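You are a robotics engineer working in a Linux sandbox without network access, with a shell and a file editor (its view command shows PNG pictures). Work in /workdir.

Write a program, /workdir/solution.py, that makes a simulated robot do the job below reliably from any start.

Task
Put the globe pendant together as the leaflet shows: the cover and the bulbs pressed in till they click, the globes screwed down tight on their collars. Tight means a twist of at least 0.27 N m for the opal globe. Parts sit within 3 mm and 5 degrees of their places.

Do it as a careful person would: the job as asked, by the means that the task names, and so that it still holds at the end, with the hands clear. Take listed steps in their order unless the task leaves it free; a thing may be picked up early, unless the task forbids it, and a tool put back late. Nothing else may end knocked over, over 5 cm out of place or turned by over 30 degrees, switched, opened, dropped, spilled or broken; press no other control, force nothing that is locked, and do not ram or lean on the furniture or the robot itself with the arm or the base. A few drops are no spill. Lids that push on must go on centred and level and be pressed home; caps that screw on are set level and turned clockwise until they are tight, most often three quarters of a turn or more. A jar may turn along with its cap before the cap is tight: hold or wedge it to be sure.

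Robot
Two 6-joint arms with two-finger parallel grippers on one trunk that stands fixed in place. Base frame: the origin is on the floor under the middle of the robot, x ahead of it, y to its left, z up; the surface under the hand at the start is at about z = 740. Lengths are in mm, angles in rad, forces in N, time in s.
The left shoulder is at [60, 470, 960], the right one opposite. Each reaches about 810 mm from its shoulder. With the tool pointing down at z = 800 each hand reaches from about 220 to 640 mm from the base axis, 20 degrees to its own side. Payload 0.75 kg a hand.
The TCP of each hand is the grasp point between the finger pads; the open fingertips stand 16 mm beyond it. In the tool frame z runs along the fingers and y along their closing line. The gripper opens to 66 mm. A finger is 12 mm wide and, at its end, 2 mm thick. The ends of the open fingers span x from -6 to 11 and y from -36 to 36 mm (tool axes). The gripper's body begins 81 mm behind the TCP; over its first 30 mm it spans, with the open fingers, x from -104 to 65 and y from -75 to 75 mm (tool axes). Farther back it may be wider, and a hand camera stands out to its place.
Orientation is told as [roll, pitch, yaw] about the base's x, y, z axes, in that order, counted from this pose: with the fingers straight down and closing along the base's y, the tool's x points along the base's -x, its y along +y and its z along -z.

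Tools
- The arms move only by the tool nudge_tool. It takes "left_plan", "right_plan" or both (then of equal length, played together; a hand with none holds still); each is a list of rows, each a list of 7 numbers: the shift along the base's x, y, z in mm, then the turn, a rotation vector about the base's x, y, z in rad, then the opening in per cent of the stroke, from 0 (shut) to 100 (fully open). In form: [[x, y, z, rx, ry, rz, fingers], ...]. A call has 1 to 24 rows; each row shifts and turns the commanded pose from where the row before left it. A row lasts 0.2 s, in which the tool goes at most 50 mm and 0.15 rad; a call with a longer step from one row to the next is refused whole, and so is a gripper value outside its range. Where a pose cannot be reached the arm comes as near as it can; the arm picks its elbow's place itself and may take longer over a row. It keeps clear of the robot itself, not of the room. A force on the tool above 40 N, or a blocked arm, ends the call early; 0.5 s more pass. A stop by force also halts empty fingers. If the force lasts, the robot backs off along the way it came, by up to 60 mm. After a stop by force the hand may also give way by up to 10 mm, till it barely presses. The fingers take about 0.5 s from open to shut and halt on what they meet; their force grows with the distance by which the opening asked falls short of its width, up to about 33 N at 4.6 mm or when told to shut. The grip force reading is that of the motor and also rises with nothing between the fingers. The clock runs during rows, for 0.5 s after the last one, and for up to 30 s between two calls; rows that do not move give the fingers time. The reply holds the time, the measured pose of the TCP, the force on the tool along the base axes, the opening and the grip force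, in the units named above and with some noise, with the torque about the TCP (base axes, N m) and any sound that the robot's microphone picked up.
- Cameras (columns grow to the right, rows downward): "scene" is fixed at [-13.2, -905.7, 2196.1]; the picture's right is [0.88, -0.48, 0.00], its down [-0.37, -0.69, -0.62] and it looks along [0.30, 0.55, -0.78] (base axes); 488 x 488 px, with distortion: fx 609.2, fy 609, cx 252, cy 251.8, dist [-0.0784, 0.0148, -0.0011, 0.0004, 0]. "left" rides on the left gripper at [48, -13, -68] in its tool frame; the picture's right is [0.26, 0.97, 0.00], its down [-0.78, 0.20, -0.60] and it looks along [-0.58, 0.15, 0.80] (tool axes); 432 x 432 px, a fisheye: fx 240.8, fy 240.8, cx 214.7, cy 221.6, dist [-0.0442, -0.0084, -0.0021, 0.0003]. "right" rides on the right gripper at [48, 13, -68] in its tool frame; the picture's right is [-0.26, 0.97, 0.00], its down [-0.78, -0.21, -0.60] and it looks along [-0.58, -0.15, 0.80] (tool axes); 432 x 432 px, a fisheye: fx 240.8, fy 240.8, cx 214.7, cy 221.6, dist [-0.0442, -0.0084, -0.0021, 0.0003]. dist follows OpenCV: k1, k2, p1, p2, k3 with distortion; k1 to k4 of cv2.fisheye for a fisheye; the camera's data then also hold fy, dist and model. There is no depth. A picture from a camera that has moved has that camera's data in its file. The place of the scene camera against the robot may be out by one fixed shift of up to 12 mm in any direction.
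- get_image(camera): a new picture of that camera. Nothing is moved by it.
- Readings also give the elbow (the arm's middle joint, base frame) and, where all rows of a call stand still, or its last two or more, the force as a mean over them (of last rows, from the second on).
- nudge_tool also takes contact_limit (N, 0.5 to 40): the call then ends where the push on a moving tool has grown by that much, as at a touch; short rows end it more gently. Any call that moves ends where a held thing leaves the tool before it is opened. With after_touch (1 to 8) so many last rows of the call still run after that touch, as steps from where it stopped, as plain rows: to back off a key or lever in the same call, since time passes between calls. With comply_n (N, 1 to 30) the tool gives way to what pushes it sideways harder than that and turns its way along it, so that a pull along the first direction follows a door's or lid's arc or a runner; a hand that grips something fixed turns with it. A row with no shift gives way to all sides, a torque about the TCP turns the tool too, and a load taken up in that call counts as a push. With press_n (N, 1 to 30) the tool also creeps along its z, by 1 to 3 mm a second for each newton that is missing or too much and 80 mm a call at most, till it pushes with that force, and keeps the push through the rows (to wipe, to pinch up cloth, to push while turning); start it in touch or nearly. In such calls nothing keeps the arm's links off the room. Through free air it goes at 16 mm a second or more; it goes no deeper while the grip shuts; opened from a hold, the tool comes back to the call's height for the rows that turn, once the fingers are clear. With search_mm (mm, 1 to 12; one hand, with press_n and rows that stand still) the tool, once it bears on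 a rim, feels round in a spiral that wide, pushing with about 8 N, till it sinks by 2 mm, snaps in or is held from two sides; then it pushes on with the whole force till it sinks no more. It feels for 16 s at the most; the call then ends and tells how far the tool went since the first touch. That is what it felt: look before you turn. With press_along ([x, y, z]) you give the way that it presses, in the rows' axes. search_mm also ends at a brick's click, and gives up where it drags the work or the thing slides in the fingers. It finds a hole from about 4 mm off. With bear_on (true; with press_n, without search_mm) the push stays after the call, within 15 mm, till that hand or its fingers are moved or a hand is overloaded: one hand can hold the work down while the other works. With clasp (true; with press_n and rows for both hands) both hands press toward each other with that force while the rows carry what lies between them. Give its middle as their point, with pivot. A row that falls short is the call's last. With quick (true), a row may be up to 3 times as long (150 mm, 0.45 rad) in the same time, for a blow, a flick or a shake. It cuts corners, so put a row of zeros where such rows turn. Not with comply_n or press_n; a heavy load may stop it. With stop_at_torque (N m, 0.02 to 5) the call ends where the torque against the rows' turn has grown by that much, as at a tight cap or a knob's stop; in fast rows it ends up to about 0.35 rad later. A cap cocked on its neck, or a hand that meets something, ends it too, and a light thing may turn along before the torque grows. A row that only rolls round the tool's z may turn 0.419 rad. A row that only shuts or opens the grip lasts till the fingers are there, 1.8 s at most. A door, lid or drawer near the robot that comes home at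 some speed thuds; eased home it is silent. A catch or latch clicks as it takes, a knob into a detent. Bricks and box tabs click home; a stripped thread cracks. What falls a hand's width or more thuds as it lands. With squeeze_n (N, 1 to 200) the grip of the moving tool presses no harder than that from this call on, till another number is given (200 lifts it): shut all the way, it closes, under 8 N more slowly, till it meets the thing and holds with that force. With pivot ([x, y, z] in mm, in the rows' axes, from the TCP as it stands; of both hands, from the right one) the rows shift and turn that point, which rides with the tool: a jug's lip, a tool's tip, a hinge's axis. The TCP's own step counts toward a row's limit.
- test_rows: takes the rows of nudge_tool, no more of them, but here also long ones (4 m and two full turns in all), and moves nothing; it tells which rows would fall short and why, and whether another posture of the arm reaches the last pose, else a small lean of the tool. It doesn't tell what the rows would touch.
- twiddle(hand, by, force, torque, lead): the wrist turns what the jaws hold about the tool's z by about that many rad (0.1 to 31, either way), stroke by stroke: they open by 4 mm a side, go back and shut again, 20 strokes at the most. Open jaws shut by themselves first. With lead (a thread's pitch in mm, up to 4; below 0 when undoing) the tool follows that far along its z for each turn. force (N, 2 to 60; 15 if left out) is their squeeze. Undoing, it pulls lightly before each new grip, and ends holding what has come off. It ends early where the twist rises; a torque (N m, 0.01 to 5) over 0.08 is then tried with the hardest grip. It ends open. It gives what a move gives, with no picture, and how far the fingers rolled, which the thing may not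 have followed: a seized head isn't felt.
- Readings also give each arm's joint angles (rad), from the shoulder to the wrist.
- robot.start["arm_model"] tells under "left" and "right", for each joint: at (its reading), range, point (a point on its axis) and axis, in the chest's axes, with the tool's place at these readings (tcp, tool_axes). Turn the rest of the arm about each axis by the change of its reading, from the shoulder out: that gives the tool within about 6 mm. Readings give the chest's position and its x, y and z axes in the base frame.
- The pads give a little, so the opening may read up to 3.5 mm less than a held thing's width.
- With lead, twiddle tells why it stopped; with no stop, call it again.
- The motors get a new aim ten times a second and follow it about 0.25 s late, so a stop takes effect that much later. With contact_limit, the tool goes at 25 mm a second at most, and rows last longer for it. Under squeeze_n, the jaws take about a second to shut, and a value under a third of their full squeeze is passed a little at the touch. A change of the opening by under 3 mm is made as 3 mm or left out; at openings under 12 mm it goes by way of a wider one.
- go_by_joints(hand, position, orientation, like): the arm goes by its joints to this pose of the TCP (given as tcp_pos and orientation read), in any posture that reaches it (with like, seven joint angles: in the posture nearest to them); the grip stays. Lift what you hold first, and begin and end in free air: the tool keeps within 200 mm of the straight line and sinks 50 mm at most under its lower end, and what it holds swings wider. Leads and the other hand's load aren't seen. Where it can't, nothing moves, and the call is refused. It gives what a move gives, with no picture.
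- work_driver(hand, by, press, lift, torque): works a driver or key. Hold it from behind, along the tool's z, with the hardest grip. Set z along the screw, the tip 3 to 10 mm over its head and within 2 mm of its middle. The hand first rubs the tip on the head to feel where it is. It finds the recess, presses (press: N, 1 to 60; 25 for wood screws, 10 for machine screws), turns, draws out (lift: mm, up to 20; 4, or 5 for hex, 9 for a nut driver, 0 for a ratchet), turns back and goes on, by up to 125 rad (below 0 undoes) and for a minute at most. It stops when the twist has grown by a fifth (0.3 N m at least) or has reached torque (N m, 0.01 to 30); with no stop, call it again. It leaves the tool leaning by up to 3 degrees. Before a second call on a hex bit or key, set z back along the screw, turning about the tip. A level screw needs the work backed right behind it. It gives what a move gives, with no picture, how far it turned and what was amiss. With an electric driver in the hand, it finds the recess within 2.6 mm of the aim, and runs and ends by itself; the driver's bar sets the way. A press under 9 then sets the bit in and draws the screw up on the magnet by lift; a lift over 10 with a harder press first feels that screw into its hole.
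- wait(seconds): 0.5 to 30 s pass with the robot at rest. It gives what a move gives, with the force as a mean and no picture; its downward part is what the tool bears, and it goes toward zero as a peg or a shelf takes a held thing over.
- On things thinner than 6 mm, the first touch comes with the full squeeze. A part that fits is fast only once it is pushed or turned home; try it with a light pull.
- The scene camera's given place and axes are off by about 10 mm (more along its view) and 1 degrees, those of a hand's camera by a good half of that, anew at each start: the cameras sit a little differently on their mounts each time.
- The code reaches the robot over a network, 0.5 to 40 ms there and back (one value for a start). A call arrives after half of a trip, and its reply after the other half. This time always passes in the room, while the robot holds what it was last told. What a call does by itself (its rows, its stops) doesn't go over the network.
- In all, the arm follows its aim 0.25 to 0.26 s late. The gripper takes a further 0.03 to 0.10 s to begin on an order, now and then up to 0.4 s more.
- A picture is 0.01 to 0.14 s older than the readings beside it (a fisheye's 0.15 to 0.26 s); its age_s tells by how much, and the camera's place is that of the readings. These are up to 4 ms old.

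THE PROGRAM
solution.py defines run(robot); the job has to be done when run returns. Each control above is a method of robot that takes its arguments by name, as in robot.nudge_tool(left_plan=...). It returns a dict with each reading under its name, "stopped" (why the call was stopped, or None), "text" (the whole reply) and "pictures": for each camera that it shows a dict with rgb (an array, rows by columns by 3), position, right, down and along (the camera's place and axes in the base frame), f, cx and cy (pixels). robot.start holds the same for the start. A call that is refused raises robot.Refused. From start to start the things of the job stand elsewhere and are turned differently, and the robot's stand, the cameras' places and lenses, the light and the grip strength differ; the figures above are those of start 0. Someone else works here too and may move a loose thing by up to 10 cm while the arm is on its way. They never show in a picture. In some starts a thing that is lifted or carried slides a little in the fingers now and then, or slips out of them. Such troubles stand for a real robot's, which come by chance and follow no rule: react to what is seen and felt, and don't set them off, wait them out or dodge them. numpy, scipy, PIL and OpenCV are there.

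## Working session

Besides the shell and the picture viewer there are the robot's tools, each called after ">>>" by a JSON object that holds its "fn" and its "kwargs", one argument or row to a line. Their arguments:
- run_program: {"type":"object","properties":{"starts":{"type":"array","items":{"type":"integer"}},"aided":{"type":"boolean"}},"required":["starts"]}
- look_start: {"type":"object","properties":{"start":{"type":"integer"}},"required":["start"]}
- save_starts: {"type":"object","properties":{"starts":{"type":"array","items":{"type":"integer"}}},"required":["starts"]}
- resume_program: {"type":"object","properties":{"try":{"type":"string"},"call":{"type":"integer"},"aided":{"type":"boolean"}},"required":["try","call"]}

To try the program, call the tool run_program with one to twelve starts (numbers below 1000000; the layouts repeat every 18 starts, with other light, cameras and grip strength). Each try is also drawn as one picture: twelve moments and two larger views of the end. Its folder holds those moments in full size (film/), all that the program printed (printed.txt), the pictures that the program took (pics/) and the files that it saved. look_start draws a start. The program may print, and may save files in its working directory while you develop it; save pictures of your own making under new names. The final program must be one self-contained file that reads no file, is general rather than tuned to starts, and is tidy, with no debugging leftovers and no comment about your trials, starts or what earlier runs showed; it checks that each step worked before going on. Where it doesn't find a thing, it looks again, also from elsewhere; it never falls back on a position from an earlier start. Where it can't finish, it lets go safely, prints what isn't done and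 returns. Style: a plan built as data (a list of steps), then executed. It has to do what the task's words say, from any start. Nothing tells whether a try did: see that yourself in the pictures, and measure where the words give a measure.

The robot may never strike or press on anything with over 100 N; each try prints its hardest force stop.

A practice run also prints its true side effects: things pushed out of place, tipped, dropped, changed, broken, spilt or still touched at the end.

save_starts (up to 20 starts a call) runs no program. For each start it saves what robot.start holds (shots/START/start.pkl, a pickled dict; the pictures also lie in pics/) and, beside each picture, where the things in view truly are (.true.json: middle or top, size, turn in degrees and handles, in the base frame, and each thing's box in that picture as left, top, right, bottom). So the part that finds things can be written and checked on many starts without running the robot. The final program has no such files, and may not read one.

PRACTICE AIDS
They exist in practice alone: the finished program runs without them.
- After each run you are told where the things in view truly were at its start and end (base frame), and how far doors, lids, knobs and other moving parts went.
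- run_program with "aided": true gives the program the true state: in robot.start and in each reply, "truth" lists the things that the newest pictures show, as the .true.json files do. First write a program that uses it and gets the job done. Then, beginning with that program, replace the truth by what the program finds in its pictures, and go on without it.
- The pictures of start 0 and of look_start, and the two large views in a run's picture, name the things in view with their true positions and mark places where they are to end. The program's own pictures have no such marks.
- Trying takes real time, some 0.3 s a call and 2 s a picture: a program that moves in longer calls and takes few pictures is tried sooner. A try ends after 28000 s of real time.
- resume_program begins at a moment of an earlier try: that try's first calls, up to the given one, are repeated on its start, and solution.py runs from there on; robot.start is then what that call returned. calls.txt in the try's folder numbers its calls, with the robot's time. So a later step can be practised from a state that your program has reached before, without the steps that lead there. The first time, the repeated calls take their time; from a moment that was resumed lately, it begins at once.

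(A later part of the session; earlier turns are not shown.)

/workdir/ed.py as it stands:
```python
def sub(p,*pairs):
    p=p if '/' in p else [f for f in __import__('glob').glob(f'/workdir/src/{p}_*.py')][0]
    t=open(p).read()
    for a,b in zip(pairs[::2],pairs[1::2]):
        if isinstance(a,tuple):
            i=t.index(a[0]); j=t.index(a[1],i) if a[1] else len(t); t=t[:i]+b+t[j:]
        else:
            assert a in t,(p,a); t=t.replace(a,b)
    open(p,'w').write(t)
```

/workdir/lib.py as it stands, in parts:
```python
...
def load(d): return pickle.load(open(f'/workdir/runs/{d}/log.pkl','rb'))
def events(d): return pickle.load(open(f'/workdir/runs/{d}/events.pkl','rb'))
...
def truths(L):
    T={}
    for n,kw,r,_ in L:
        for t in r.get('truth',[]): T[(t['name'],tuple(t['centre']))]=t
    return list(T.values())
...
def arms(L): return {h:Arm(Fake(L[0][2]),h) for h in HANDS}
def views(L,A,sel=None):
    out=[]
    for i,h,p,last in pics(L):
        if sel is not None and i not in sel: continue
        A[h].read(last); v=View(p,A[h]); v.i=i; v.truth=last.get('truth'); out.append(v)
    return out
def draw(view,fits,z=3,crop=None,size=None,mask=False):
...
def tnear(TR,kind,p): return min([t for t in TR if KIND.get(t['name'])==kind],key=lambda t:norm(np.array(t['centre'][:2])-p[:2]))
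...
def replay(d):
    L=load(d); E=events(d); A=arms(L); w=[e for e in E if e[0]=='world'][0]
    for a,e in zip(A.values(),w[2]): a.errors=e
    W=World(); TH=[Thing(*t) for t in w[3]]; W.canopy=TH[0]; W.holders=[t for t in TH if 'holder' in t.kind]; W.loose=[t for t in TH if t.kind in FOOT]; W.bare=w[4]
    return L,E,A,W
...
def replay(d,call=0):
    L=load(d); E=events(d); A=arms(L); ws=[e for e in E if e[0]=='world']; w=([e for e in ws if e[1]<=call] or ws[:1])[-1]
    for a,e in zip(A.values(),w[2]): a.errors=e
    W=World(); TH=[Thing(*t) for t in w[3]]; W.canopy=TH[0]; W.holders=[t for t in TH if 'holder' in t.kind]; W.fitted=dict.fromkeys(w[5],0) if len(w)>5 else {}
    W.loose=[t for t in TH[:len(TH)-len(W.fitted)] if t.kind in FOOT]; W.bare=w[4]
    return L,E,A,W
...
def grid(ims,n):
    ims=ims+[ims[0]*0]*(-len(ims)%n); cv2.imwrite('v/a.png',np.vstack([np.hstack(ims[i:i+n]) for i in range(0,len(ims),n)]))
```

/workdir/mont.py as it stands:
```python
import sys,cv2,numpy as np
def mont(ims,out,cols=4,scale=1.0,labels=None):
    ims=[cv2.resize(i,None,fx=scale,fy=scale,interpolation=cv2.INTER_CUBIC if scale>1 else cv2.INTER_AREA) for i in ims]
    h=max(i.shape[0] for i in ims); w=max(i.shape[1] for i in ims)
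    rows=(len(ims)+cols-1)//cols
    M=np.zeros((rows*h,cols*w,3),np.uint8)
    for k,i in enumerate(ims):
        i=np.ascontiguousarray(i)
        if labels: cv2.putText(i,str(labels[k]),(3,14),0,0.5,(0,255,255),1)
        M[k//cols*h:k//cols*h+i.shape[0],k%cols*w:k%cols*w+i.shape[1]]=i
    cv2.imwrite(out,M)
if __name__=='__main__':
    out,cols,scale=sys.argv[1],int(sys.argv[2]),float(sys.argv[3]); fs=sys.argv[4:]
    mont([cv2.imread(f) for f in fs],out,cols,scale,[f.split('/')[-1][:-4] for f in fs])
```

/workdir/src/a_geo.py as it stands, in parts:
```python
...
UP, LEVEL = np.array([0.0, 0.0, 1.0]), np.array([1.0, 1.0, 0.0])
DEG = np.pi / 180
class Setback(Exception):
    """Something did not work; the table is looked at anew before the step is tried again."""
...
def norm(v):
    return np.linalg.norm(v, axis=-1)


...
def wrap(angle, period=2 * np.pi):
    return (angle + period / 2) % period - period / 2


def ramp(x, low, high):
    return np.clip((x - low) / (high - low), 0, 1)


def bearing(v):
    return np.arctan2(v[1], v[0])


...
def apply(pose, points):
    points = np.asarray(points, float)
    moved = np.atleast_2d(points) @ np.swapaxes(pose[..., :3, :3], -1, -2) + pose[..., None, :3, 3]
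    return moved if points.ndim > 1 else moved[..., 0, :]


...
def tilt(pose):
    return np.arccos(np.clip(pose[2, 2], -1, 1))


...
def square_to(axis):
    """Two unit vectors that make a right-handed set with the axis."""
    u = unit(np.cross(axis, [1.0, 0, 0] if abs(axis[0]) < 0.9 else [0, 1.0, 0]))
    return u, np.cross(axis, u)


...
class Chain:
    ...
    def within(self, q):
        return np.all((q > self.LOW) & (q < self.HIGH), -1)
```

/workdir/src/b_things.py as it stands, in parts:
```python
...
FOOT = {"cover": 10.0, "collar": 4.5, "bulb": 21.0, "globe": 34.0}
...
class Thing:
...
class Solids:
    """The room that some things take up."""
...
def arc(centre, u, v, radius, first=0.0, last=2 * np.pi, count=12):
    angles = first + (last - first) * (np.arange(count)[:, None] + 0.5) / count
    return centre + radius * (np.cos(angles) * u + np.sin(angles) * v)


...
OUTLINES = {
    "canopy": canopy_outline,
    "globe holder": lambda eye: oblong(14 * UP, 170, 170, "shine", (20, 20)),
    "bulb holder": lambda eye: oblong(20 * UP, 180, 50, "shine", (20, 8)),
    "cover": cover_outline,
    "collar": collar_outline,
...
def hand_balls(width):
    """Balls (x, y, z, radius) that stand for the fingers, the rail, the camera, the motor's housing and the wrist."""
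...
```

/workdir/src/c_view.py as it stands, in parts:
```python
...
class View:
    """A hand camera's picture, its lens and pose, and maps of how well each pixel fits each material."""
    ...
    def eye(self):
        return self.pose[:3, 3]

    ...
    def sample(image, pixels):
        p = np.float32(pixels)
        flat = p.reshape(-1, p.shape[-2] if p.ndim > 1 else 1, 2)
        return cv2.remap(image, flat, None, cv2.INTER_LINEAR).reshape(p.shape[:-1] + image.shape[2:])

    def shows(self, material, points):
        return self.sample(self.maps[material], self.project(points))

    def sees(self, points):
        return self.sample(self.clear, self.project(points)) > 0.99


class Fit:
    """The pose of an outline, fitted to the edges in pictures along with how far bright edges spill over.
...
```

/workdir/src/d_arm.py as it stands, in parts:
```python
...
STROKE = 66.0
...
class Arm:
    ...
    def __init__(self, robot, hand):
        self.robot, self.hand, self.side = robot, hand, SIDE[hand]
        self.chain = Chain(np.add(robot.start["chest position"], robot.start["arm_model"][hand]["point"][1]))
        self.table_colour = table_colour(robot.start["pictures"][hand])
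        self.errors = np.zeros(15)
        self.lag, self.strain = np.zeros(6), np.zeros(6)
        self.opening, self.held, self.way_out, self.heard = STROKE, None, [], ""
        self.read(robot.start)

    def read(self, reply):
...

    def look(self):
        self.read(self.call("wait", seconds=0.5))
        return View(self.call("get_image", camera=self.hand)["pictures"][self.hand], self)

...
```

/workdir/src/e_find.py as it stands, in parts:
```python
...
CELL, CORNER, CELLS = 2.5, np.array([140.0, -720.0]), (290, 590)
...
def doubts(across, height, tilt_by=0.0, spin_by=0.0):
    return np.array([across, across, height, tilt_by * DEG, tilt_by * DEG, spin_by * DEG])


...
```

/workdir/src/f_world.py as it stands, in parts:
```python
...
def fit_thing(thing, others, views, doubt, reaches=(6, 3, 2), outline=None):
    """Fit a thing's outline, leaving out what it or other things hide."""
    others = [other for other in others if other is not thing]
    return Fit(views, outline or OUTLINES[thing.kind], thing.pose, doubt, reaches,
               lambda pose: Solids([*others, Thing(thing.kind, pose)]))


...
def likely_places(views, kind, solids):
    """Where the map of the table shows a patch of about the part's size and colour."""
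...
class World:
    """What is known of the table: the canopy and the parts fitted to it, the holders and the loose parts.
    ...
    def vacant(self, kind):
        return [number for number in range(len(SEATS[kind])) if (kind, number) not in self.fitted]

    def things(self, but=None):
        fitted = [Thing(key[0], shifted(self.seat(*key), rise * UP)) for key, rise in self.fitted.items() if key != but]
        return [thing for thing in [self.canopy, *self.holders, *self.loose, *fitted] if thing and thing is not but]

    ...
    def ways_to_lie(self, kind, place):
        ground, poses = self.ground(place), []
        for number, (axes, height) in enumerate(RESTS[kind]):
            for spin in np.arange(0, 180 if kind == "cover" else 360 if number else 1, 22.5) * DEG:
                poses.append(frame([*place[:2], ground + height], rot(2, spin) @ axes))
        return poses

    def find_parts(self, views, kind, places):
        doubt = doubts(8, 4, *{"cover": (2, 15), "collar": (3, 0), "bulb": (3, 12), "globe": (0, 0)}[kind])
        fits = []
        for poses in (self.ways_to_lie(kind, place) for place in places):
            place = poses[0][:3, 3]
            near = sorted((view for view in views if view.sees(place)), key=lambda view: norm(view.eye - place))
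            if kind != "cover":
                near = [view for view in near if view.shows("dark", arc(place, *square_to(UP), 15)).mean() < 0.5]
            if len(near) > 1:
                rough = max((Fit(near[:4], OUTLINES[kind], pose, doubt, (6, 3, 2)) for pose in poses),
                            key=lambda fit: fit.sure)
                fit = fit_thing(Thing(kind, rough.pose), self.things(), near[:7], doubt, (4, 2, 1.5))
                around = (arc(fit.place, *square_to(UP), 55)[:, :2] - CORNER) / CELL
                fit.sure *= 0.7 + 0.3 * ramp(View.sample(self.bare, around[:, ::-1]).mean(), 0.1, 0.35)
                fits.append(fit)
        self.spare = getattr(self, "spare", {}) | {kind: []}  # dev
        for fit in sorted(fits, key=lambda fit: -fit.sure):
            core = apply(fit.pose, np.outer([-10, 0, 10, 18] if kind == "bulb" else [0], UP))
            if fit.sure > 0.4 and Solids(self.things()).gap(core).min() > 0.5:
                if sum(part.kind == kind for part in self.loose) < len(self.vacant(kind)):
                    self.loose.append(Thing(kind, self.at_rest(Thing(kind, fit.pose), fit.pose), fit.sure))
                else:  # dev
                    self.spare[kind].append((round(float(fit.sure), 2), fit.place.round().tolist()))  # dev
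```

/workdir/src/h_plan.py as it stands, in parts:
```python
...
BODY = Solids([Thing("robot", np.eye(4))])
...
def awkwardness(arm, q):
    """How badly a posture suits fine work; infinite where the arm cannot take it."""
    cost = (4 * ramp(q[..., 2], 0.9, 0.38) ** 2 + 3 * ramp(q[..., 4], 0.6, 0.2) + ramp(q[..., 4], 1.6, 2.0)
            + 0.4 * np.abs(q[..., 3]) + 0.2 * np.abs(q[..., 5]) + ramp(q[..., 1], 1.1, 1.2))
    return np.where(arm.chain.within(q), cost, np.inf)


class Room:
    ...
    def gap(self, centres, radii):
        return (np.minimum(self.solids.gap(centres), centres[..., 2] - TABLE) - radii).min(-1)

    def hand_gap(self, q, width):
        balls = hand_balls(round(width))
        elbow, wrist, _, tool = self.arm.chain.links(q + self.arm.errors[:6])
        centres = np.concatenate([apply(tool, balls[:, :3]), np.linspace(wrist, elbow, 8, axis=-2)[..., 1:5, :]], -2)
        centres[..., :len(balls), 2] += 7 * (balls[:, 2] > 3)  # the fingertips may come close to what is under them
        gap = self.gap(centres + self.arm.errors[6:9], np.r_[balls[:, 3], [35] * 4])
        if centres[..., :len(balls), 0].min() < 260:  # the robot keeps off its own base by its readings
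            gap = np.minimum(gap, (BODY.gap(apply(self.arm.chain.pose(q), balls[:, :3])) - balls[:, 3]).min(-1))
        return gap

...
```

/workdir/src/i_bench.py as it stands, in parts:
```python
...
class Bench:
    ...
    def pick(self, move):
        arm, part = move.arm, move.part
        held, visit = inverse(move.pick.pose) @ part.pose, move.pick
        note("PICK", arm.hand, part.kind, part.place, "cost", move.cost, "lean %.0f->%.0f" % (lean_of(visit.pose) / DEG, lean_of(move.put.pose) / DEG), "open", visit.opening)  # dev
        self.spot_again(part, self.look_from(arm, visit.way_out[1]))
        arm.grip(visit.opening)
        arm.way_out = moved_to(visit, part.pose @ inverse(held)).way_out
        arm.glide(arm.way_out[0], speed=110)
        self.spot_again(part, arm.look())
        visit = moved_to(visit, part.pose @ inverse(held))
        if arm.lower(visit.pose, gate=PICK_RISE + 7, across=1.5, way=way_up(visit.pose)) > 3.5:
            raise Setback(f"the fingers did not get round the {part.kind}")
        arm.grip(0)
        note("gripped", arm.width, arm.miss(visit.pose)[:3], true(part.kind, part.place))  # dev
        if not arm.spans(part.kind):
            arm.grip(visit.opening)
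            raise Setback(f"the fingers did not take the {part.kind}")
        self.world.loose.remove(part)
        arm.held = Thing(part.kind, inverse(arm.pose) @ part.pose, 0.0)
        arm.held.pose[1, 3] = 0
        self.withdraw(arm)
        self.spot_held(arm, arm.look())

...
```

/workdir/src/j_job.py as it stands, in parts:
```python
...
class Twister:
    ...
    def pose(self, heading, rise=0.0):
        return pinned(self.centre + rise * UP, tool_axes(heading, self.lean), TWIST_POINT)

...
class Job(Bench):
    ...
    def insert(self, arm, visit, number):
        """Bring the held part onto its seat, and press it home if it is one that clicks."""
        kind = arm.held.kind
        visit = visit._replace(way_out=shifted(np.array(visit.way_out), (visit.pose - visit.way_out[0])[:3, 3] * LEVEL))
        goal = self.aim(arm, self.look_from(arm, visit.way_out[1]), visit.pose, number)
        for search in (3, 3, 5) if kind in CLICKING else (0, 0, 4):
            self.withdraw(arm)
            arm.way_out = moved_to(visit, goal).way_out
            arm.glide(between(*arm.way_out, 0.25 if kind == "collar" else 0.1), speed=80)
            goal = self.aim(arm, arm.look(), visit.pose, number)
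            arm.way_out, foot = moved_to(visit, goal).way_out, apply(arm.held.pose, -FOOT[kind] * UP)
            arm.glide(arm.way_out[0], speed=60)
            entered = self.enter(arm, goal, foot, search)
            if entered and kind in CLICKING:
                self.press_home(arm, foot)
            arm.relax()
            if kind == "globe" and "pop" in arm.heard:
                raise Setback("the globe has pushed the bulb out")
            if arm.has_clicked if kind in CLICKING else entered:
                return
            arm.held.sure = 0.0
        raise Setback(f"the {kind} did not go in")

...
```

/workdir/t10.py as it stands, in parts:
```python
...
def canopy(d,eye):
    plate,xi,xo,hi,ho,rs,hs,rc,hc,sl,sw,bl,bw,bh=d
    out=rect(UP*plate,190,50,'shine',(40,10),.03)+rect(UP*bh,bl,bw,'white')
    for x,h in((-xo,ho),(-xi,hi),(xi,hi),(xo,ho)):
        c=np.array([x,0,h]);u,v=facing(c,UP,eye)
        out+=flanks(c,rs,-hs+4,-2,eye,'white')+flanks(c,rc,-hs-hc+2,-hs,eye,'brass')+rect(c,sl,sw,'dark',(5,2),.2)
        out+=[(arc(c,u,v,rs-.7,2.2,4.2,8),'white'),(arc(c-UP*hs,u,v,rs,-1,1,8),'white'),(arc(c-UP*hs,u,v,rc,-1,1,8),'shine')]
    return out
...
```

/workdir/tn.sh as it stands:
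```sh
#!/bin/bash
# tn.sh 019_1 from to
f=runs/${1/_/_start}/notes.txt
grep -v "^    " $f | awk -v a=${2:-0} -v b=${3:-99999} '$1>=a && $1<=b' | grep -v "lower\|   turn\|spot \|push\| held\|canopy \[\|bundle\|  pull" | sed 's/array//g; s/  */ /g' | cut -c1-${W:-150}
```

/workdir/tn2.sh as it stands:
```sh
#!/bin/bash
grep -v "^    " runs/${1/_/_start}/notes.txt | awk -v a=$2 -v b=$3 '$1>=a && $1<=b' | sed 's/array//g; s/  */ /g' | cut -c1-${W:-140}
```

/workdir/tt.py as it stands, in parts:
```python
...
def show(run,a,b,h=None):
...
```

```bash
cd /workdir && python3 -c "
from lib import *
D=pickle.load(open('body.pkl','rb'))
bad=[d for d in D if 'body' in d[-1]]; ok=[d for d in D if not d[-1]]
b=hand_balls(53)
def G(d): return BODY.gap(apply(d[4],b[:,:3]),150)
GB=np.array([G(d) for d in bad]); GO=np.array([G(d) for d in ok])
for f,o in [(1,0),(1.2,0),(1.3,0),(1.4,0),(1.5,0),(1.7,0)]:
    gb=(GB-f*b[:,3]-o).min(1); go=(GO-f*b[:,3]-o).min(1)
    print(f,o,{d[0]:round(float(max(g for g,e in zip(gb,bad) if e[0]==d[0])),1) for d in bad},np.sort(go)[[0,10,30,100,300]])
seen=set()
for d,g in zip(bad,GB):
    if d[0] in seen: continue
    seen.add(d[0]); k=np.argsort(g-b[:,3])[:4]; print(d[0],[(b[i].tolist(),round(float(g[i]),1)) for i in k], [(b[i].tolist(),round(float(g[i]),1)) for i in range(len(b)) if b[i,3] in(15,38)])
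"

```

```text
1 0 {'010_start13': 2.2, '010_start2': 5.9, '019_start1': 9.5, '022_start23': 11.2, '023_start18': 13.8, '023_start29': 12.7} [-7.1 -2.3  3.3  6.9 11.3]
1.2 0 {'010_start13': -0.8, '010_start2': 2.9, '019_start1': 9.5, '022_start23': 3.6, '023_start18': 6.2, '023_start29': 5.1} [-10.1  -5.3   2.5   5.7   9.6]
1.3 0 {'010_start13': -2.3, '010_start2': 1.4, '019_start1': 8.9, '022_start23': -0.2, '023_start18': 2.4, '023_start29': 1.3} [-11.6  -6.8  -1.1   4.2   8.9]
1.4 0 {'010_start13': -3.8, '010_start2': -0.1, '019_start1': 7.8, '022_start23': -4.0, '023_start18': -1.4, '023_start29': -2.5} [-13.1  -8.3  -3.4   3.    7.9]
1.5 0 {'010_start13': -5.3, '010_start2': -1.6, '019_start1': 6.5, '022_start23': -7.8, '023_start18': -5.2, '023_start29': -6.3} [-14.6  -9.8  -6.2   0.7   7.2]
1.7 0 {'010_start13': -8.3, '010_start2': -4.6, '019_start1': 3.9, '022_start23': -15.4, '023_start18': -12.8, '023_start29': -13.9} [-17.6 -15.4 -13.5  -4.8   5.7]
010_start13 [([53.0, -13.0, -76.0, 15.0], 13.5), ([53.0, 13.0, -76.0, 15.0], 22.5), ([25.5, -55.5, -42.0, 0.0], 16.6), ([21.0, -51.5, -32.0, 0.0], 20.7)] [([53.0, -13.0, -76.0, 15.0], 13.5), ([53.0, 13.0, -76.0, 15.0], 22.5), ([0.0, 0.0, -125.0, 38.0], 85.2), ([0.0, 0.0, -160.0, 38.0], 106.4), ([0.0, 0.0, -200.0, 38.0], 130.9)]
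010_start2 [([53.0, -13.0, -76.0, 15.0], 19.9), ([53.0, 13.0, -76.0, 15.0], 29.1), ([21.0, -51.5, -32.0, 0.0], 14.9), ([18.0, -45.5, -23.0, 0.0], 17.2)] [([53.0, -13.0, -76.0, 15.0], 19.9), ([53.0, 13.0, -76.0, 15.0], 29.1), ([0.0, 0.0, -125.0, 38.0], 92.6), ([0.0, 0.0, -160.0, 38.0], 114.8), ([0.0, 0.0, -200.0, 38.0], 140.3)]
019_start1 [([-27.0, 55.5, -53.0, 0.0], 8.8), ([-23.0, 55.5, -42.0, 0.0], 8.9), ([-10.333333333333332, 55.5, -53.0, 0.0], 10.6), ([-6.833333333333332, 55.5, -42.0, 0.0], 10.7)] [([53.0, -13.0, -76.0, 15.0], 86.5), ([53.0, 13.0, -76.0, 15.0], 60.7), ([0.0, 0.0, -125.0, 38.0], 94.0), ([0.0, 0.0, -160.0, 38.0], 120.2), ([0.0, 0.0, -200.0, 38.0], 150.0)]
022_start23 [([0.0, 0.0, -125.0, 38.0], 49.2), ([0.0, 0.0, -160.0, 38.0], 49.8), ([53.0, 13.0, -76.0, 15.0], 48.7), ([53.0, -13.0, -76.0, 15.0], 48.7)] [([53.0, -13.0, -76.0, 15.0], 48.7), ([53.0, 13.0, -76.0, 15.0], 48.7), ([0.0, 0.0, -125.0, 38.0], 49.2), ([0.0, 0.0, -160.0, 38.0], 49.8), ([0.0, 0.0, -200.0, 38.0], 71.9)]
023_start18 [([0.0, 0.0, -125.0, 38.0], 51.7), ([0.0, 0.0, -160.0, 38.0], 52.4), ([22.0, 65.0, -91.0, 13.0], 47.2), ([0.0, 0.0, -200.0, 38.0], 73.0)] [([53.0, -13.0, -76.0, 15.0], 54.9), ([53.0, 13.0, -76.0, 15.0], 51.0), ([0.0, 0.0, -125.0, 38.0], 51.7), ([0.0, 0.0, -160.0, 38.0], 52.4), ([0.0, 0.0, -200.0, 38.0], 73.0)]
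023_start29 [([0.0, 0.0, -125.0, 38.0], 49.8), ([0.0, 0.0, -160.0, 38.0], 57.4), ([53.0, -13.0, -76.0, 15.0], 37.0), ([53.0, 13.0, -76.0, 15.0], 38.9)] [([53.0, -13.0, -76.0, 15.0], 37.0), ([53.0, 13.0, -76.0, 15.0], 38.9), ([0.0, 0.0, -125.0, 38.0], 49.8), ([0.0, 0.0, -160.0, 38.0], 57.4), ([0.0, 0.0, -200.0, 38.0], 83.1)]
```

```bash
cd /workdir && ./tn2.sh 023_25 64 172 | grep -v lower; sed -n 6,24p runs/023_start25/notes.txt; cat > t.py <<'EOF'
from lib import *
L,E,A,W=replay('023_start25',64); V=views(L,A,range(72))
c=[t for t in W.loose if t.kind=='cover'][0]
near=sorted((v for v in V[:20] if v.sees(c.place)),key=lambda v:norm(v.eye-c.place))[:6]
f=fit_thing(c,W.things(),near,doubts(.01,.01,.01,.01),(2,))
ims=[draw(v,[f],6,14,330) for v in near]
for v in V[20:22]:
    f=fit_thing(c,W.things(),[v],doubts(4,1,1,3),(7,4,2)); ims.append(draw(v,[f],4,30,330))
print([ (v.arm.hand,v.eye.round()) for v in near])
grid(ims,4)
EOF
python3 t.py
```

```text
64 bundle 48 1.11
64 bundle 48 1.11
64 bundle 81 1.39
64 bundle 81 1.34
64 SURVEY 
64 STEP press the cover on
64 PICK right cover [ 668.8 -248.6 763.2] cost 3.45 lean 25->28 open 52.00
67 spot cover [ 0.8 -0.6 0.5] 0.49 1.00 0.70
71 spot cover [-0.2 -0.4 -0.5] 0.29 1.00 0.42
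71 SETBACK things round a cover have moved
136 SURVEY 
136 STEP press the cover on
136 PICK right cover [ 668. -249.4 762.8] cost 3.39 lean 20->21 open 52.00
139 spot cover [ 0.6 -0.1 -0.2] 0.40 1.00 0.57
143 spot cover [ 0.1 -0.6 -1.4] 0.44 1.00 0.62
153 gripped 34.80 [ 1. -0.6 1.8] TRUE [ 8.2 9.2 -11.2] y34 t0
158 held [-0.8 -0.2 0.1] [ 0.8 -0.3 -0.6] 0.43 26 36 w 34.80 
161 held [ 0. -0. 0.] [ 0. 0. -0.] 0.52 31 49 w 34.80 
172 spot cover [ 0.2 -0.5 -0. ] 0.27 1.00 0.38
172 SETBACK things round a cover have moved
64 SURVEY 
    canopy [517.8 -39.4 740. ] t0 s0.76 
    globe holder [498.9 259.3 740. ] t0 s0.92 
    bulb holder [ 493.5 -370.2  740. ] t0 s0.88 
    globe [617.9 322.2 774. ] t0 s0.93 
    globe [342.9  12.6 774. ] t0 s0.92 
    globe [357.1 258.6 774. ] t0 s0.90 
    globe [468.9 394.5 774. ] t0 s0.84 
    cover [ 668.8 -248.6  763.2] t90 s0.44 
    collar [ 617.9 -347.4  744.5] t0 s0.95 
    collar [618.4  41.6 744.5] t0 s0.94 
    collar [ 319.7 -245.9  744.5] t0 s0.91 
    collar [333.3 183.1 744.5] t0 s0.79 
    bulb [430.7 -68.6 761. ] t0 s0.83 
    bulb [ 448.9 -257.3  761. ] t0 s0.79 
    bulb [ 510.5 -522.6  761. ] t0 s0.71 
    bulb [ 606.6 -185.4  761. ] t0 s0.58
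64 STEP press the cover on
64 PICK right cover [ 668.8 -248.6  763.2] cost 3.45 lean 25->28 open 52.00
[('right', array([ 534., -265., 1020.])), ('right', array([ 579., -405., 1023.])), ('right', array([ 553., -490., 1026.])), ('right', array([ 334., -220., 1029.])), ('right', array([ 288.,  -46., 1027.])), ('right', array([ 251., -521., 1023.]))]
```

View /workdir/v/a.png

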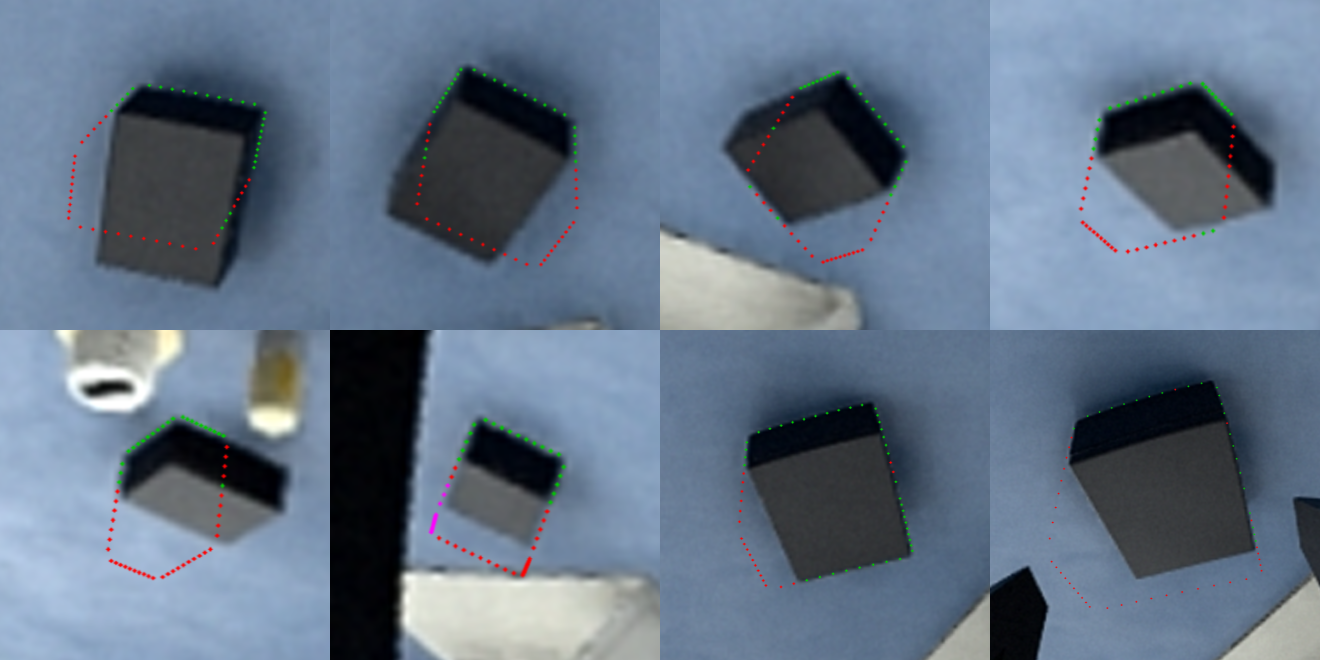

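```bash
cd /workdir && mkdir -p sv && cat > tcache.py <<'EOF'
from lib import *
for d in sorted(glob.glob('runs/019_start*')+glob.glob('runs/02*_start*')):
    r=d[5:]
    if glob.glob(f'sv/{r}_*') or not os.path.exists(d+'/events.pkl'): continue
    L=load(r); E=events(r)
    for w in [e for e in E if e[0]=='world']:
        js=[j for j in range(w[1]+1) if L[j][0]=='get_image'][-20:]
        pickle.dump(([L[0]]+[L[k] for j in js for k in (j-1,j)],w),open(f'sv/{r}_{w[1]}.pkl','wb'))
EOF
python3 tcache.py; ls sv | wc -l; cat >> lib.py <<'EOF'
def sv(f):
    L,w=pickle.load(open(f,'rb')); A=arms(L)
    for a,e in zip(A.values(),w[2]): a.errors=e
    W=World(); TH=[Thing(*t) for t in w[3]]; W.canopy=TH[0]; W.holders=[t for t in TH if 'holder' in t.kind]; W.fitted=dict.fromkeys(w[5],0) if len(w)>5 else {}
    W.loose=[t for t in TH[:len(TH)-len(W.fitted)] if t.kind in FOOT]; W.bare=w[4]
    return views(L,A),W,truths(L[1:])
EOF
cat > tcv.py <<'EOF'
from lib import *
fs=sorted(glob.glob('sv/*.pkl'))[int(sys.argv[1])::2]
for f in fs:
    w=pickle.load(open(f,'rb'))[1]
    if len(w)>5 and ('cover',0) in w[5]: continue
    V,W,T=sv(f); old=[t for t in W.loose if t.kind=='cover']; W.loose=[t for t in W.loose if t.kind=='globe']
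    t=[t for t in T if t['name']=='terminal cover'][-1]
    P=likely_places(V,'cover',Solids(W.things())); t0=time.time()
    W.find_parts(V,'cover',P); c=[t for t in W.loose if t.kind=='cover']
    print(f[3:-4],'cand',len(P),min([(p-t['centre'])[:2] for p in P],key=norm),'old %.2f'%(old[0].sure if old else 0),*(['new %.2f'%c[0].sure,c[0].place-t['centre'],'t%.0f'%(tilt(c[0].pose)/DEG-t['tilt']),'y%.0f'%(wrap(bearing(c[0].pose[:,0])-t['yaw']*DEG,np.pi)/DEG)] if c else ['NONE']),W.spare['cover'],'%.1fs'%(time.time()-t0),flush=True)
EOF
cat par.sh; timeout 500 sh par.sh tcv.py 0 1
```

```text
74
export OMP_NUM_THREADS=1 OPENBLAS_NUM_THREADS=1
python3 $1 ${2:-0 1 2 3 4} > o1 2>&1 & python3 $1 ${3:-5 6 7 8} > o2 2>&1; wait; cat o1 o2
019_start12_63 cand 8 [-2.  0.] old 0.86 new 0.86 [-0.9  1.9  0. ] t0 y0 [] 4.3s
019_start1_1132 cand 5 [-4.   1.5] old 0.80 new 0.80 [-3.   1.4  0. ] t0 y-0 [] 2.9s
019_start1_1408 cand 8 [-5.5  1.5] old 0.89 new 0.89 [-3.7  2.1  0. ] t0 y1 [] 4.0s
019_start1_63 cand 8 [-10.5   4.5] old 0.90 new 0.90 [-3.3  2.5  0. ] t0 y1 [] 3.8s
019_start2_63 cand 5 [-1.5 -1.5] old 0.84 new 0.84 [ 0.7 -2.6  0. ] t0 y0 [] 2.6s
019_start5_209 cand 7 [-9. -4.] old 0.92 new 0.92 [-0.2 -2.6  0. ] t0 y-1 [] 2.8s
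020_start10_63 cand 7 [-0.5 -7. ] old 0.86 new 0.86 [ 7.3 -2.1  0. ] t0 y-0 [] 2.4s
020_start13_63 cand 7 [1.  2.5] old 0.88 new 0.88 [2.5 2.6 0. ] t0 y1 [] 2.8s
020_start6_63 cand 8 [ 0.5 -1.5] old 0.85 new 0.85 [4.  1.1 0. ] t0 y0 [] 3.2s
020_start8_63 cand 8 [ 2. -1.] old 0.92 new 0.92 [ 3.3 -0.8  0. ] t0 y0 [] 3.0s
021_start14_63 cand 7 [-3.5 -1. ] old 0.84 new 0.84 [ 1.6 -2.   0. ] t0 y-1 [] 1.3s
021_start2_63 cand 5 [-1.5 -1.5] old 0.83 new 0.83 [ 0.3 -2.6  0. ] t0 y-0 [] 2.6s
022_start19_63 cand 7 [-10.5   2. ] old 0.89 new 0.89 [-3.   2.5  0. ] t0 y-0 [] 2.3s
022_start22_135 cand 8 [-9.5  3.5] old 0.85 new 0.85 [2.3 4.3 0. ] t0 y-1 [] 2.7s
022_start22_63 cand 3 [-5.   3.5] old 0.83 new 0.83 [1.6 3.7 0. ] t0 y0 [] 1.7s
022_start34_63 cand 4 [-6.5 -7.5] old 0.93 new 0.93 [ 2.  -3.6  0. ] t0 y-0 [] 1.4s
023_start18_63 cand 7 [-17.  -4.] old 0.86 new 0.86 [-2.4  1.8  0. ] t0 y0 [] 3.9s
023_start25_236 cand 5 [2. 1.] old 0.87 new 0.87 [3.7 0.1 0. ] t0 y0 [] 2.8s
023_start25_515 cand 7 [ 2.  -0.5] old 0.88 new 0.88 [ 3.6 -1.   0. ] t0 y-0 [] 3.0s
023_start29_176 cand 8 [-0.5 -0.5] old 0.81 new 0.81 [2.5 1.1 0. ] t0 y1 [] 1.9s
023_start29_404 cand 7 [-0.5  2. ] old 0.70 new 0.70 [2.  1.1 0. ] t0 y-0 [] 2.2s
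023_start29_63 cand 6 [ 2.  -0.5] old 0.81 new 0.81 [2.6 0.3 0. ] t0 y0 [] 2.5s
023_start30_63 cand 8 [-2.  0.] old 0.87 new 0.87 [-1.2  2.2  0. ] t0 y1 [] 3.3s
019_start0_243 cand 8 [-5.5 -4. ] old 0.77 new 0.77 [-3.4  1.6  0. ] t0 y1 [] 3.6s
019_start0_63 cand 6 [-17.  -4.] old 0.90 new 0.90 [-2.5  1.7  0. ] t0 y0 [] 3.3s
019_start1_1211 cand 8 [-6.5  1.5] old 0.44 new 0.44 [-3.2  2.   0. ] t0 y-0 [] 1.2s
019_start1_712 cand 8 [-9.  7.] old 0.81 new 0.81 [-3.8  1.9  0. ] t0 y1 [] 2.6s
019_start5_63 cand 3 [-6.5 -4. ] old 0.94 new 0.94 [-0.3 -2.5  0. ] t0 y0 [] 1.1s
020_start4_63 cand 5 [-5.   3.5] old 0.89 new 0.89 [1.6 3.9 0. ] t0 y0 [] 2.7s
020_start9_63 cand 6 [-20.5   6.5] old 0.93 new 0.93 [-5.2 -0.9  0. ] t0 y0 [] 3.4s
021_start15_63 cand 8 [-4.5 -3. ] old 0.77 new 0.77 [-2.1  0.1  0. ] t0 y1 [] 4.0s
021_start3_63 cand 6 [1.5 9.5] old 0.86 new 0.86 [2.1 5.3 0. ] t0 y1 [] 2.5s
022_start23_63 cand 6 [-6.5 -1.5] old 0.91 new 0.91 [ 0.1 -1.8  0. ] t0 y0 [] 1.9s
023_start25_135 cand 7 [-17.  -9.] old 0.43 new 0.43 [-9.  -8.4 12.8] t88 y-10 [] 1.4s
023_start25_436 cand 8 [ 5.5 -7. ] old 0.57 new 0.57 [-1.3 -5.7  0. ] t0 y89 [] 1.6s
023_start25_63 cand 8 [-14.5  -6.5] old 0.44 new 0.44 [-8.2 -7.6 13.2] t90 y39 [] 2.5s
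023_start29_291 cand 5 [-0.5 -0.5] old 0.81 new 0.81 [2.4 0.4 0. ] t0 y0 [] 2.8s
023_start29_517 cand 5 [ 2.  -0.5] old 0.81 new 0.81 [2.4 0.2 0. ] t0 y-0 [] 1.3s
023_start29_630 cand 8 [-0.5 -0.5] old 0.78 new 0.78 [2.2 1.2 0. ] t0 y1 [] 1.9s
023_start33_63 cand 8 [-4.5 -3. ] old 0.87 new 0.87 [-2.  -0.2  0. ] t0 y0 [] 2.7s
```

```bash
cd /workdir && cat > /tmp/e4.py <<'EOF'
from ed import sub
sub('f', ('    def find_parts(self', '        self.spare = getattr'), '''    def fit_parts(self, views, kind, places):
        """A fit of the part for each place that two pictures show."""
        doubt = doubts(8, 4, *{"cover": (2, 15), "collar": (3, 0), "bulb": (3, 12), "globe": (0, 0)}[kind])
        for poses in (self.ways_to_lie(kind, place) for place in places):
            place = poses[0][:3, 3]
            near = sorted((view for view in views if view.sees(place)), key=lambda view: norm(view.eye - place))
            if kind != "cover":
                near = [view for view in near if view.shows("dark", arc(place, *square_to(UP), 15)).mean() < 0.5]
            if len(near) > 1:
                rough = max((Fit(near[:4], OUTLINES[kind], pose, doubt, (6, 3, 2)) for pose in poses),
                            key=lambda fit: fit.sure)
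                fit = fit_thing(Thing(kind, rough.pose), self.things(), near[:7], doubt, (4, 2, 1.5))
                around = (arc(fit.place, *square_to(UP), 55)[:, :2] - CORNER) / CELL
                fit.sure *= 0.7 + 0.3 * ramp(View.sample(self.bare, around[:, ::-1]).mean(), 0.1, 0.35)
                yield fit

    def find_parts(self, views, kind, places):
        """Take the best fits for the parts that are still needed, after a second search round the doubtful ones."""
        fits = sorted(self.fit_parts(views, kind, places), key=lambda fit: -fit.sure)
        for fit in fits[:len(self.vacant(kind))]:
            if fit.sure < 0.7:
                fits += self.fit_parts(views, kind, [fit.place, *arc(fit.place, *square_to(UP), 9, count=5)])
''')
sub('h', '''            gap = np.minimum(gap, (BODY.gap(apply(self.arm.chain.pose(q), balls[:, :3])) - balls[:, 3]).min(-1))
''', '''            to_body = BODY.gap(apply(self.arm.chain.pose(q), balls[:, :3]), 90) - 1.3 * balls[:, 3] - 4
            gap = np.minimum(gap, to_body.min(-1))
''', '''# the robot keeps off its own base by its readings''', '''# the robot keeps well off its own base, by its readings''',
'''    return np.where(arm.chain.within(q), cost, np.inf)
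''', '''    cost = cost + sum(4 * ramp(np.abs(q - shunned).max(-1), 0.45, 0.15) for shunned in arm.shunned)
    return np.where(arm.chain.within(q), cost, np.inf)
''')
sub('d', '''        self.opening, self.held, self.way_out, self.heard = STROKE, None, [], ""
''', '''        self.opening, self.held, self.way_out, self.heard, self.shunned = STROKE, None, [], "", []
''', '''    def look(self):
''', '''    def mishap(self, words):
        """A setback that may be due to the arm's posture, which is shunned from now on."""
        self.shunned.append(self.q)
        return Setback(words)

    def look(self):
''')
sub('i', 'raise Setback(f"the fingers did not get round the {part.kind}")', 'raise arm.mishap(f"the fingers did not get round the {part.kind}")',
 'raise Setback(f"the fingers did not take the {part.kind}")', 'raise arm.mishap(f"the fingers did not take the {part.kind}")')
sub('j', 'raise Setback(f"the {kind} did not go in")', 'raise arm.mishap(f"the {kind} did not go in")')
EOF
PYTHONPATH=. python3 /tmp/e4.py; cat > tcv.py <<'EOF'
from lib import *
fs=sorted(glob.glob('sv/%s*.pkl'%os.environ.get('P','')))[int(sys.argv[1])::2]
for f in fs:
    V,W,T=sv(f); old=list(W.loose); t0=time.time(); W.read(V); o=''
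    can=tnear(T,'canopy',W.canopy.place); off=(W.canopy.place-can['centre'])*LEVEL
    def d(p):
        t=tnear(T,p.kind,p.place); return f' {p.kind}{p.place.round()} s{p.sure:.2f} t{tilt(p.pose)/DEG:.0f} (err {norm(p.place-off-t["centre"]):.0f} t{t["tilt"]:.0f})'
    same=lambda a,b: a.kind==b.kind and norm(a.place-b.place)<2.5 and abs(tilt(a.pose)-tilt(b.pose))<.2
    o+=''.join('\n    -'+d(p) for p in old if not any(same(p,q) for q in W.loose))
    o+=''.join('\n    +'+d(p) for p in W.loose if not any(same(p,q) for q in old))
    o+=''.join('\n    BAD'+d(p) for p in W.loose if any(same(p,q) for q in old) and norm(p.place-off-tnear(T,p.kind,p.place)['centre'])>9)
    o+=''.join(f' short of {k}' for k in FOOT if sum(p.kind==k for p in W.loose)<len(W.vacant(k)))
    print(f[3:-4],'%.0fs'%(time.time()-t0),o,flush=True)
EOF
(sh par.sh tcv.py 0 1 > /tmp/tcv.out 2>&1 &) ; ./tn.sh 023_18 380 1500 | cut -c1-130
```

```text
386 inspect bulb [ 443.3 -318.4 761. ] t1 y113 0.1460507 TRUE [ 1.7 -2.6 0. ] y23 t0
395 inspect bulb [ 443.3 -318.4 761. ] t1 y-157 0.6922468 TRUE [ 1.7 -2.6 0. ] y23 t0
395 PICK right bulb [ 443.3 -318.4 761. ] cost 1.24 lean 25->25 open 31.00
414 gripped 13.00 [2.1 0.2 1.6] TRUE [ 1.4 -3.1 -0.1] y23 t0
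442 HEARD snap
446 STEP press bulb 2 in
455 inspect bulb [328.1 39.8 748.7] t90 y146 0.12923075 TRUE [ 7.9 -2.8 -1.7] y-40 t91
465 inspect bulb [332.8 38.1 746.3] t93 y-34 0.18333386 TRUE [ 3.2 -1.1 0.7] y-40 t91
477 inspect bulb [332.8 37.9 746.4] t92 y-34 0.6152483 TRUE [ 3.2 -0.9 0.6] y-40 t91
487 inspect bulb [331.8 36.5 746.6] t92 y-34 0.5918055 TRUE [4.2 0.5 0.4] y-40 t91
487 PICK left bulb [331.8 36.5 746.6] cost 3.78 lean -30->62 open 26.00
503 gripped 13.00 [ 0.6 -0.3 -0.2] TRUE [4.4 3.8 2.5] y-31 t89
526 SEARCH [ 1.9 1.5 -8.1] ['the left tool went since the first touch: [-3.2, -1.7, -1.5]'] TRUE [-1.7 -1.6 9.1] y177 t3
543 SEARCH [ 1. 2. -7.9] ['the left tool went since the first touch: [-2.6, -1.2, -1.5]'] TRUE [-0.8 -2.7 9.1] y176 t4
560 SEARCH [-6.7 1.7 -6.6] ['the left tool went since the first touch: [5.0, -1.4, -3.0]'] TRUE [ 5.4 -2.5 8.2] y176 t15
561 SETBACK the bulb did not go in
614 PARKED bulb [336.3 9.3 761.4] TRUE [ 9.7 2.7 -13.4] y-19 t91
677 SURVEY 
677 STEP press bulb 2 in
683 inspect bulb [ 679.2 -117.7 761.5] t7 y15 0.27238908 TRUE [ 2.8 -2.3 -0.5] y102 t0
692 inspect bulb [ 678.7 -117.5 761. ] t3 y15 0.3793208 TRUE [ 3.3 -2.5 0. ] y102 t0
701 inspect bulb [ 679.2 -117.6 761. ] t1 y102 0.9710299 TRUE [ 2.8 -2.4 0. ] y102 t0
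710 inspect bulb [ 679.3 -117.7 761. ] t1 y103 1.1795783 TRUE [ 2.7 -2.3 0. ] y102 t0
710 PICK right bulb [ 679.3 -117.7 761. ] cost 12.46 lean 40->40 open 31.00
730 gripped 13.00 [-1. 0.7 1. ] TRUE [ 3.8 -3.4 -0.2] y102 t0
751 PARKED bulb [244.2 -32.9 761.2] TRUE [-19.2 -0.1 -13.2] y-100 t91
751 PICK left bulb [244.2 -32.9 761.2] cost 1.12 lean 15->15 open 31.00
756 SETBACK things round a bulb have moved
821 SURVEY 
821 STEP press bulb 2 in
828 inspect bulb [ 485.2 -280.1 761. ] t2 y-2 0.8396843 TRUE [ 1.8 -1.9 0. ] y174 t0
838 inspect bulb [ 485.1 -279.8 761. ] t1 y-8 1.7935028 TRUE [ 1.9 -2.2 0. ] y174 t0
838 PICK right bulb [ 485.1 -279.8 761. ] cost 3.20 lean 5->5 open 31.00
857 gripped 13.00 [-0.1 0.7 2.5] TRUE [ 2.2 -3.3 0.2] y174 t0
875 PARKED bulb [250.7 49.8 761. ] TRUE [ 3.3 -2.8 0. ] y-96 t0
875 PICK left bulb [250.7 49.8 761. ] cost 1.23 lean 25->25 open 31.00
892 gripped 13.00 [ 0.6 -0.6 0.3] TRUE [ 4.1 -0.1 0.1] y-97 t0
917 HEARD snap
921 STEP press bulb 3 in
931 inspect globe [379.6 134.3 774. ] t0 y90 25.89 TRUE [ 3.4 -1.3 0. ] y-173 t0
931 PICK left globe [379.6 134.3 774. ] cost 3.02 lean -0->0 open 66.00
949 gripped 58.00 [0. 0.4 1.1] TRUE [ 3.1 -1. -0.1] y-173 t0
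967 PARKED globe [220.6 40.7 774.9] TRUE [ 2.4 0.3 -0.9] y-133 t0
975 inspect bulb [344.1 14.3 746.8] t88 y110 0.27732155 TRUE [ 1.9 -2.3 1.2] y-19 t91
986 inspect bulb [343.9 12.4 747.3] t91 y-30 0.553654 TRUE [ 2.1 -0.4 0.7] y-19 t91
996 inspect bulb [343.8 12.8 747.6] t91 y-56 0.68194616 TRUE [ 2.2 -0.8 0.4] y-19 t91
1002 SETBACK things round a bulb have moved
1064 SURVEY 
1064 STEP press bulb 3 in
1071 inspect bulb [343.2 12.1 747.8] t90 y-63 0.34768185 TRUE [ 2.8 -0.1 0.2] y-19 t91
1081 inspect bulb [343.6 12.4 747.3] t91 y-60 0.44428065 TRUE [ 2.4 -0.4 0.7] y-19 t91
1093 inspect bulb [343.8 13.4 747.1] t91 y-61 0.62504345 TRUE [ 2.2 -1.4 0.9] y-19 t91
1103 inspect bulb [344. 12.7 747.2] t91 y-60 0.9048317 TRUE [ 2. -0.7 0.8] y-19 t91
1103 PICK left bulb [344. 12.7 747.2] cost 8.63 lean 40->-51 open 26.00
1121 gripped 13.30 [-1.7 1.1 0.8] TRUE [ 4. -3.1 0.9] y-67 t91
1143 SETBACK things round a bulb have moved
1206 SURVEY 
1206 STEP press bulb 3 in
1214 inspect bulb [313.9 -21.9 747.7] t91 y91 0.51146644 TRUE [ 3.1 -0.1 0.3] y90 t91
1226 inspect bulb [313.8 -21.1 747.2] t91 y90 1.2262847 TRUE [ 3.2 -0.9 0.8] y90 t91
1226 PICK left bulb [313.8 -21.1 747.2] cost 17.44 lean 40->-51 open 26.00
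1246 gripped 12.80 [-0.1 0.9 -0.1] TRUE [ 0.6 -0.1 1.1] y91 t91
1268 PARKED bulb [331.4 -21. 761. ] TRUE [ 2.6 -0. 0. ] y154 t0
1275 inspect bulb [330.1 -21.5 761. ] t1 y155 0.5608833 TRUE [3.9 0.5 0. ] y154 t0
1285 inspect bulb [331. -21.1 761. ] t1 y154 0.6637844 TRUE [3. 0.1 0. ] y154 t0
1297 inspect bulb [331.5 -20.3 761. ] t0 y154 2.4635956 TRUE [ 2.5 -0.7 0. ] y154 t0
1297 PICK right bulb [331.5 -20.3 761. ] cost 0.88 lean 30->30 open 31.00
1316 gripped 13.00 [-0.6 0.3 -0.2] TRUE [ 3.6 -2.5 0.2] y154 t0
1341 HEARD snap
1346 STEP press bulb 4 in
1354 inspect bulb [222. -30.6 746.6] t92 y81 0.09988888 TRUE [ 3. -2.4 1.4] y-100 t91
1363 inspect bulb [222.2 -31.2 746.8] t91 y80 0.43901277 TRUE [ 2.8 -1.8 1.2] y-100 t91
1374 inspect bulb [222.2 -34.3 747.3] t91 y79 0.291488 TRUE [2.8 1.3 0.7] y-100 t91
1382 inspect bulb [221.5 -32.9 747.1] t91 y80 2.0725942 TRUE [ 3.5 -0.1 0.9] y-100 t91
1382 PICK right bulb [221.5 -32.9 747.1] cost 6.10 lean 5->9 open 26.00
1402 gripped 12.80 [1. 0.7 0.4] TRUE [ 3.3 -4.7 0.3] y-100 t91
1423 PARKED bulb [335.4 -21.5 748.2] TRUE [ 0.6 -2.5 -1.2] y125 t91
1430 inspect bulb [333.5 -23.5 747.3] t90 y-64 1.0276433 TRUE [ 2.5 -0.5 -0.3] y125 t91
1440 inspect bulb [332.8 -23.9 747.1] t91 y-58 1.078492 TRUE [ 3.2 -0.1 -0.1] y125 t91
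1440 PICK left bulb [332.8 -23.9 747.1] cost 7.52 lean 40->-51 open 26.00
1457 gripped 13.00 [-0.3 0.1 -0.2] TRUE [ 3. -0.6 0. ] y124 t91
1480 SETBACK things round a bulb have moved
```

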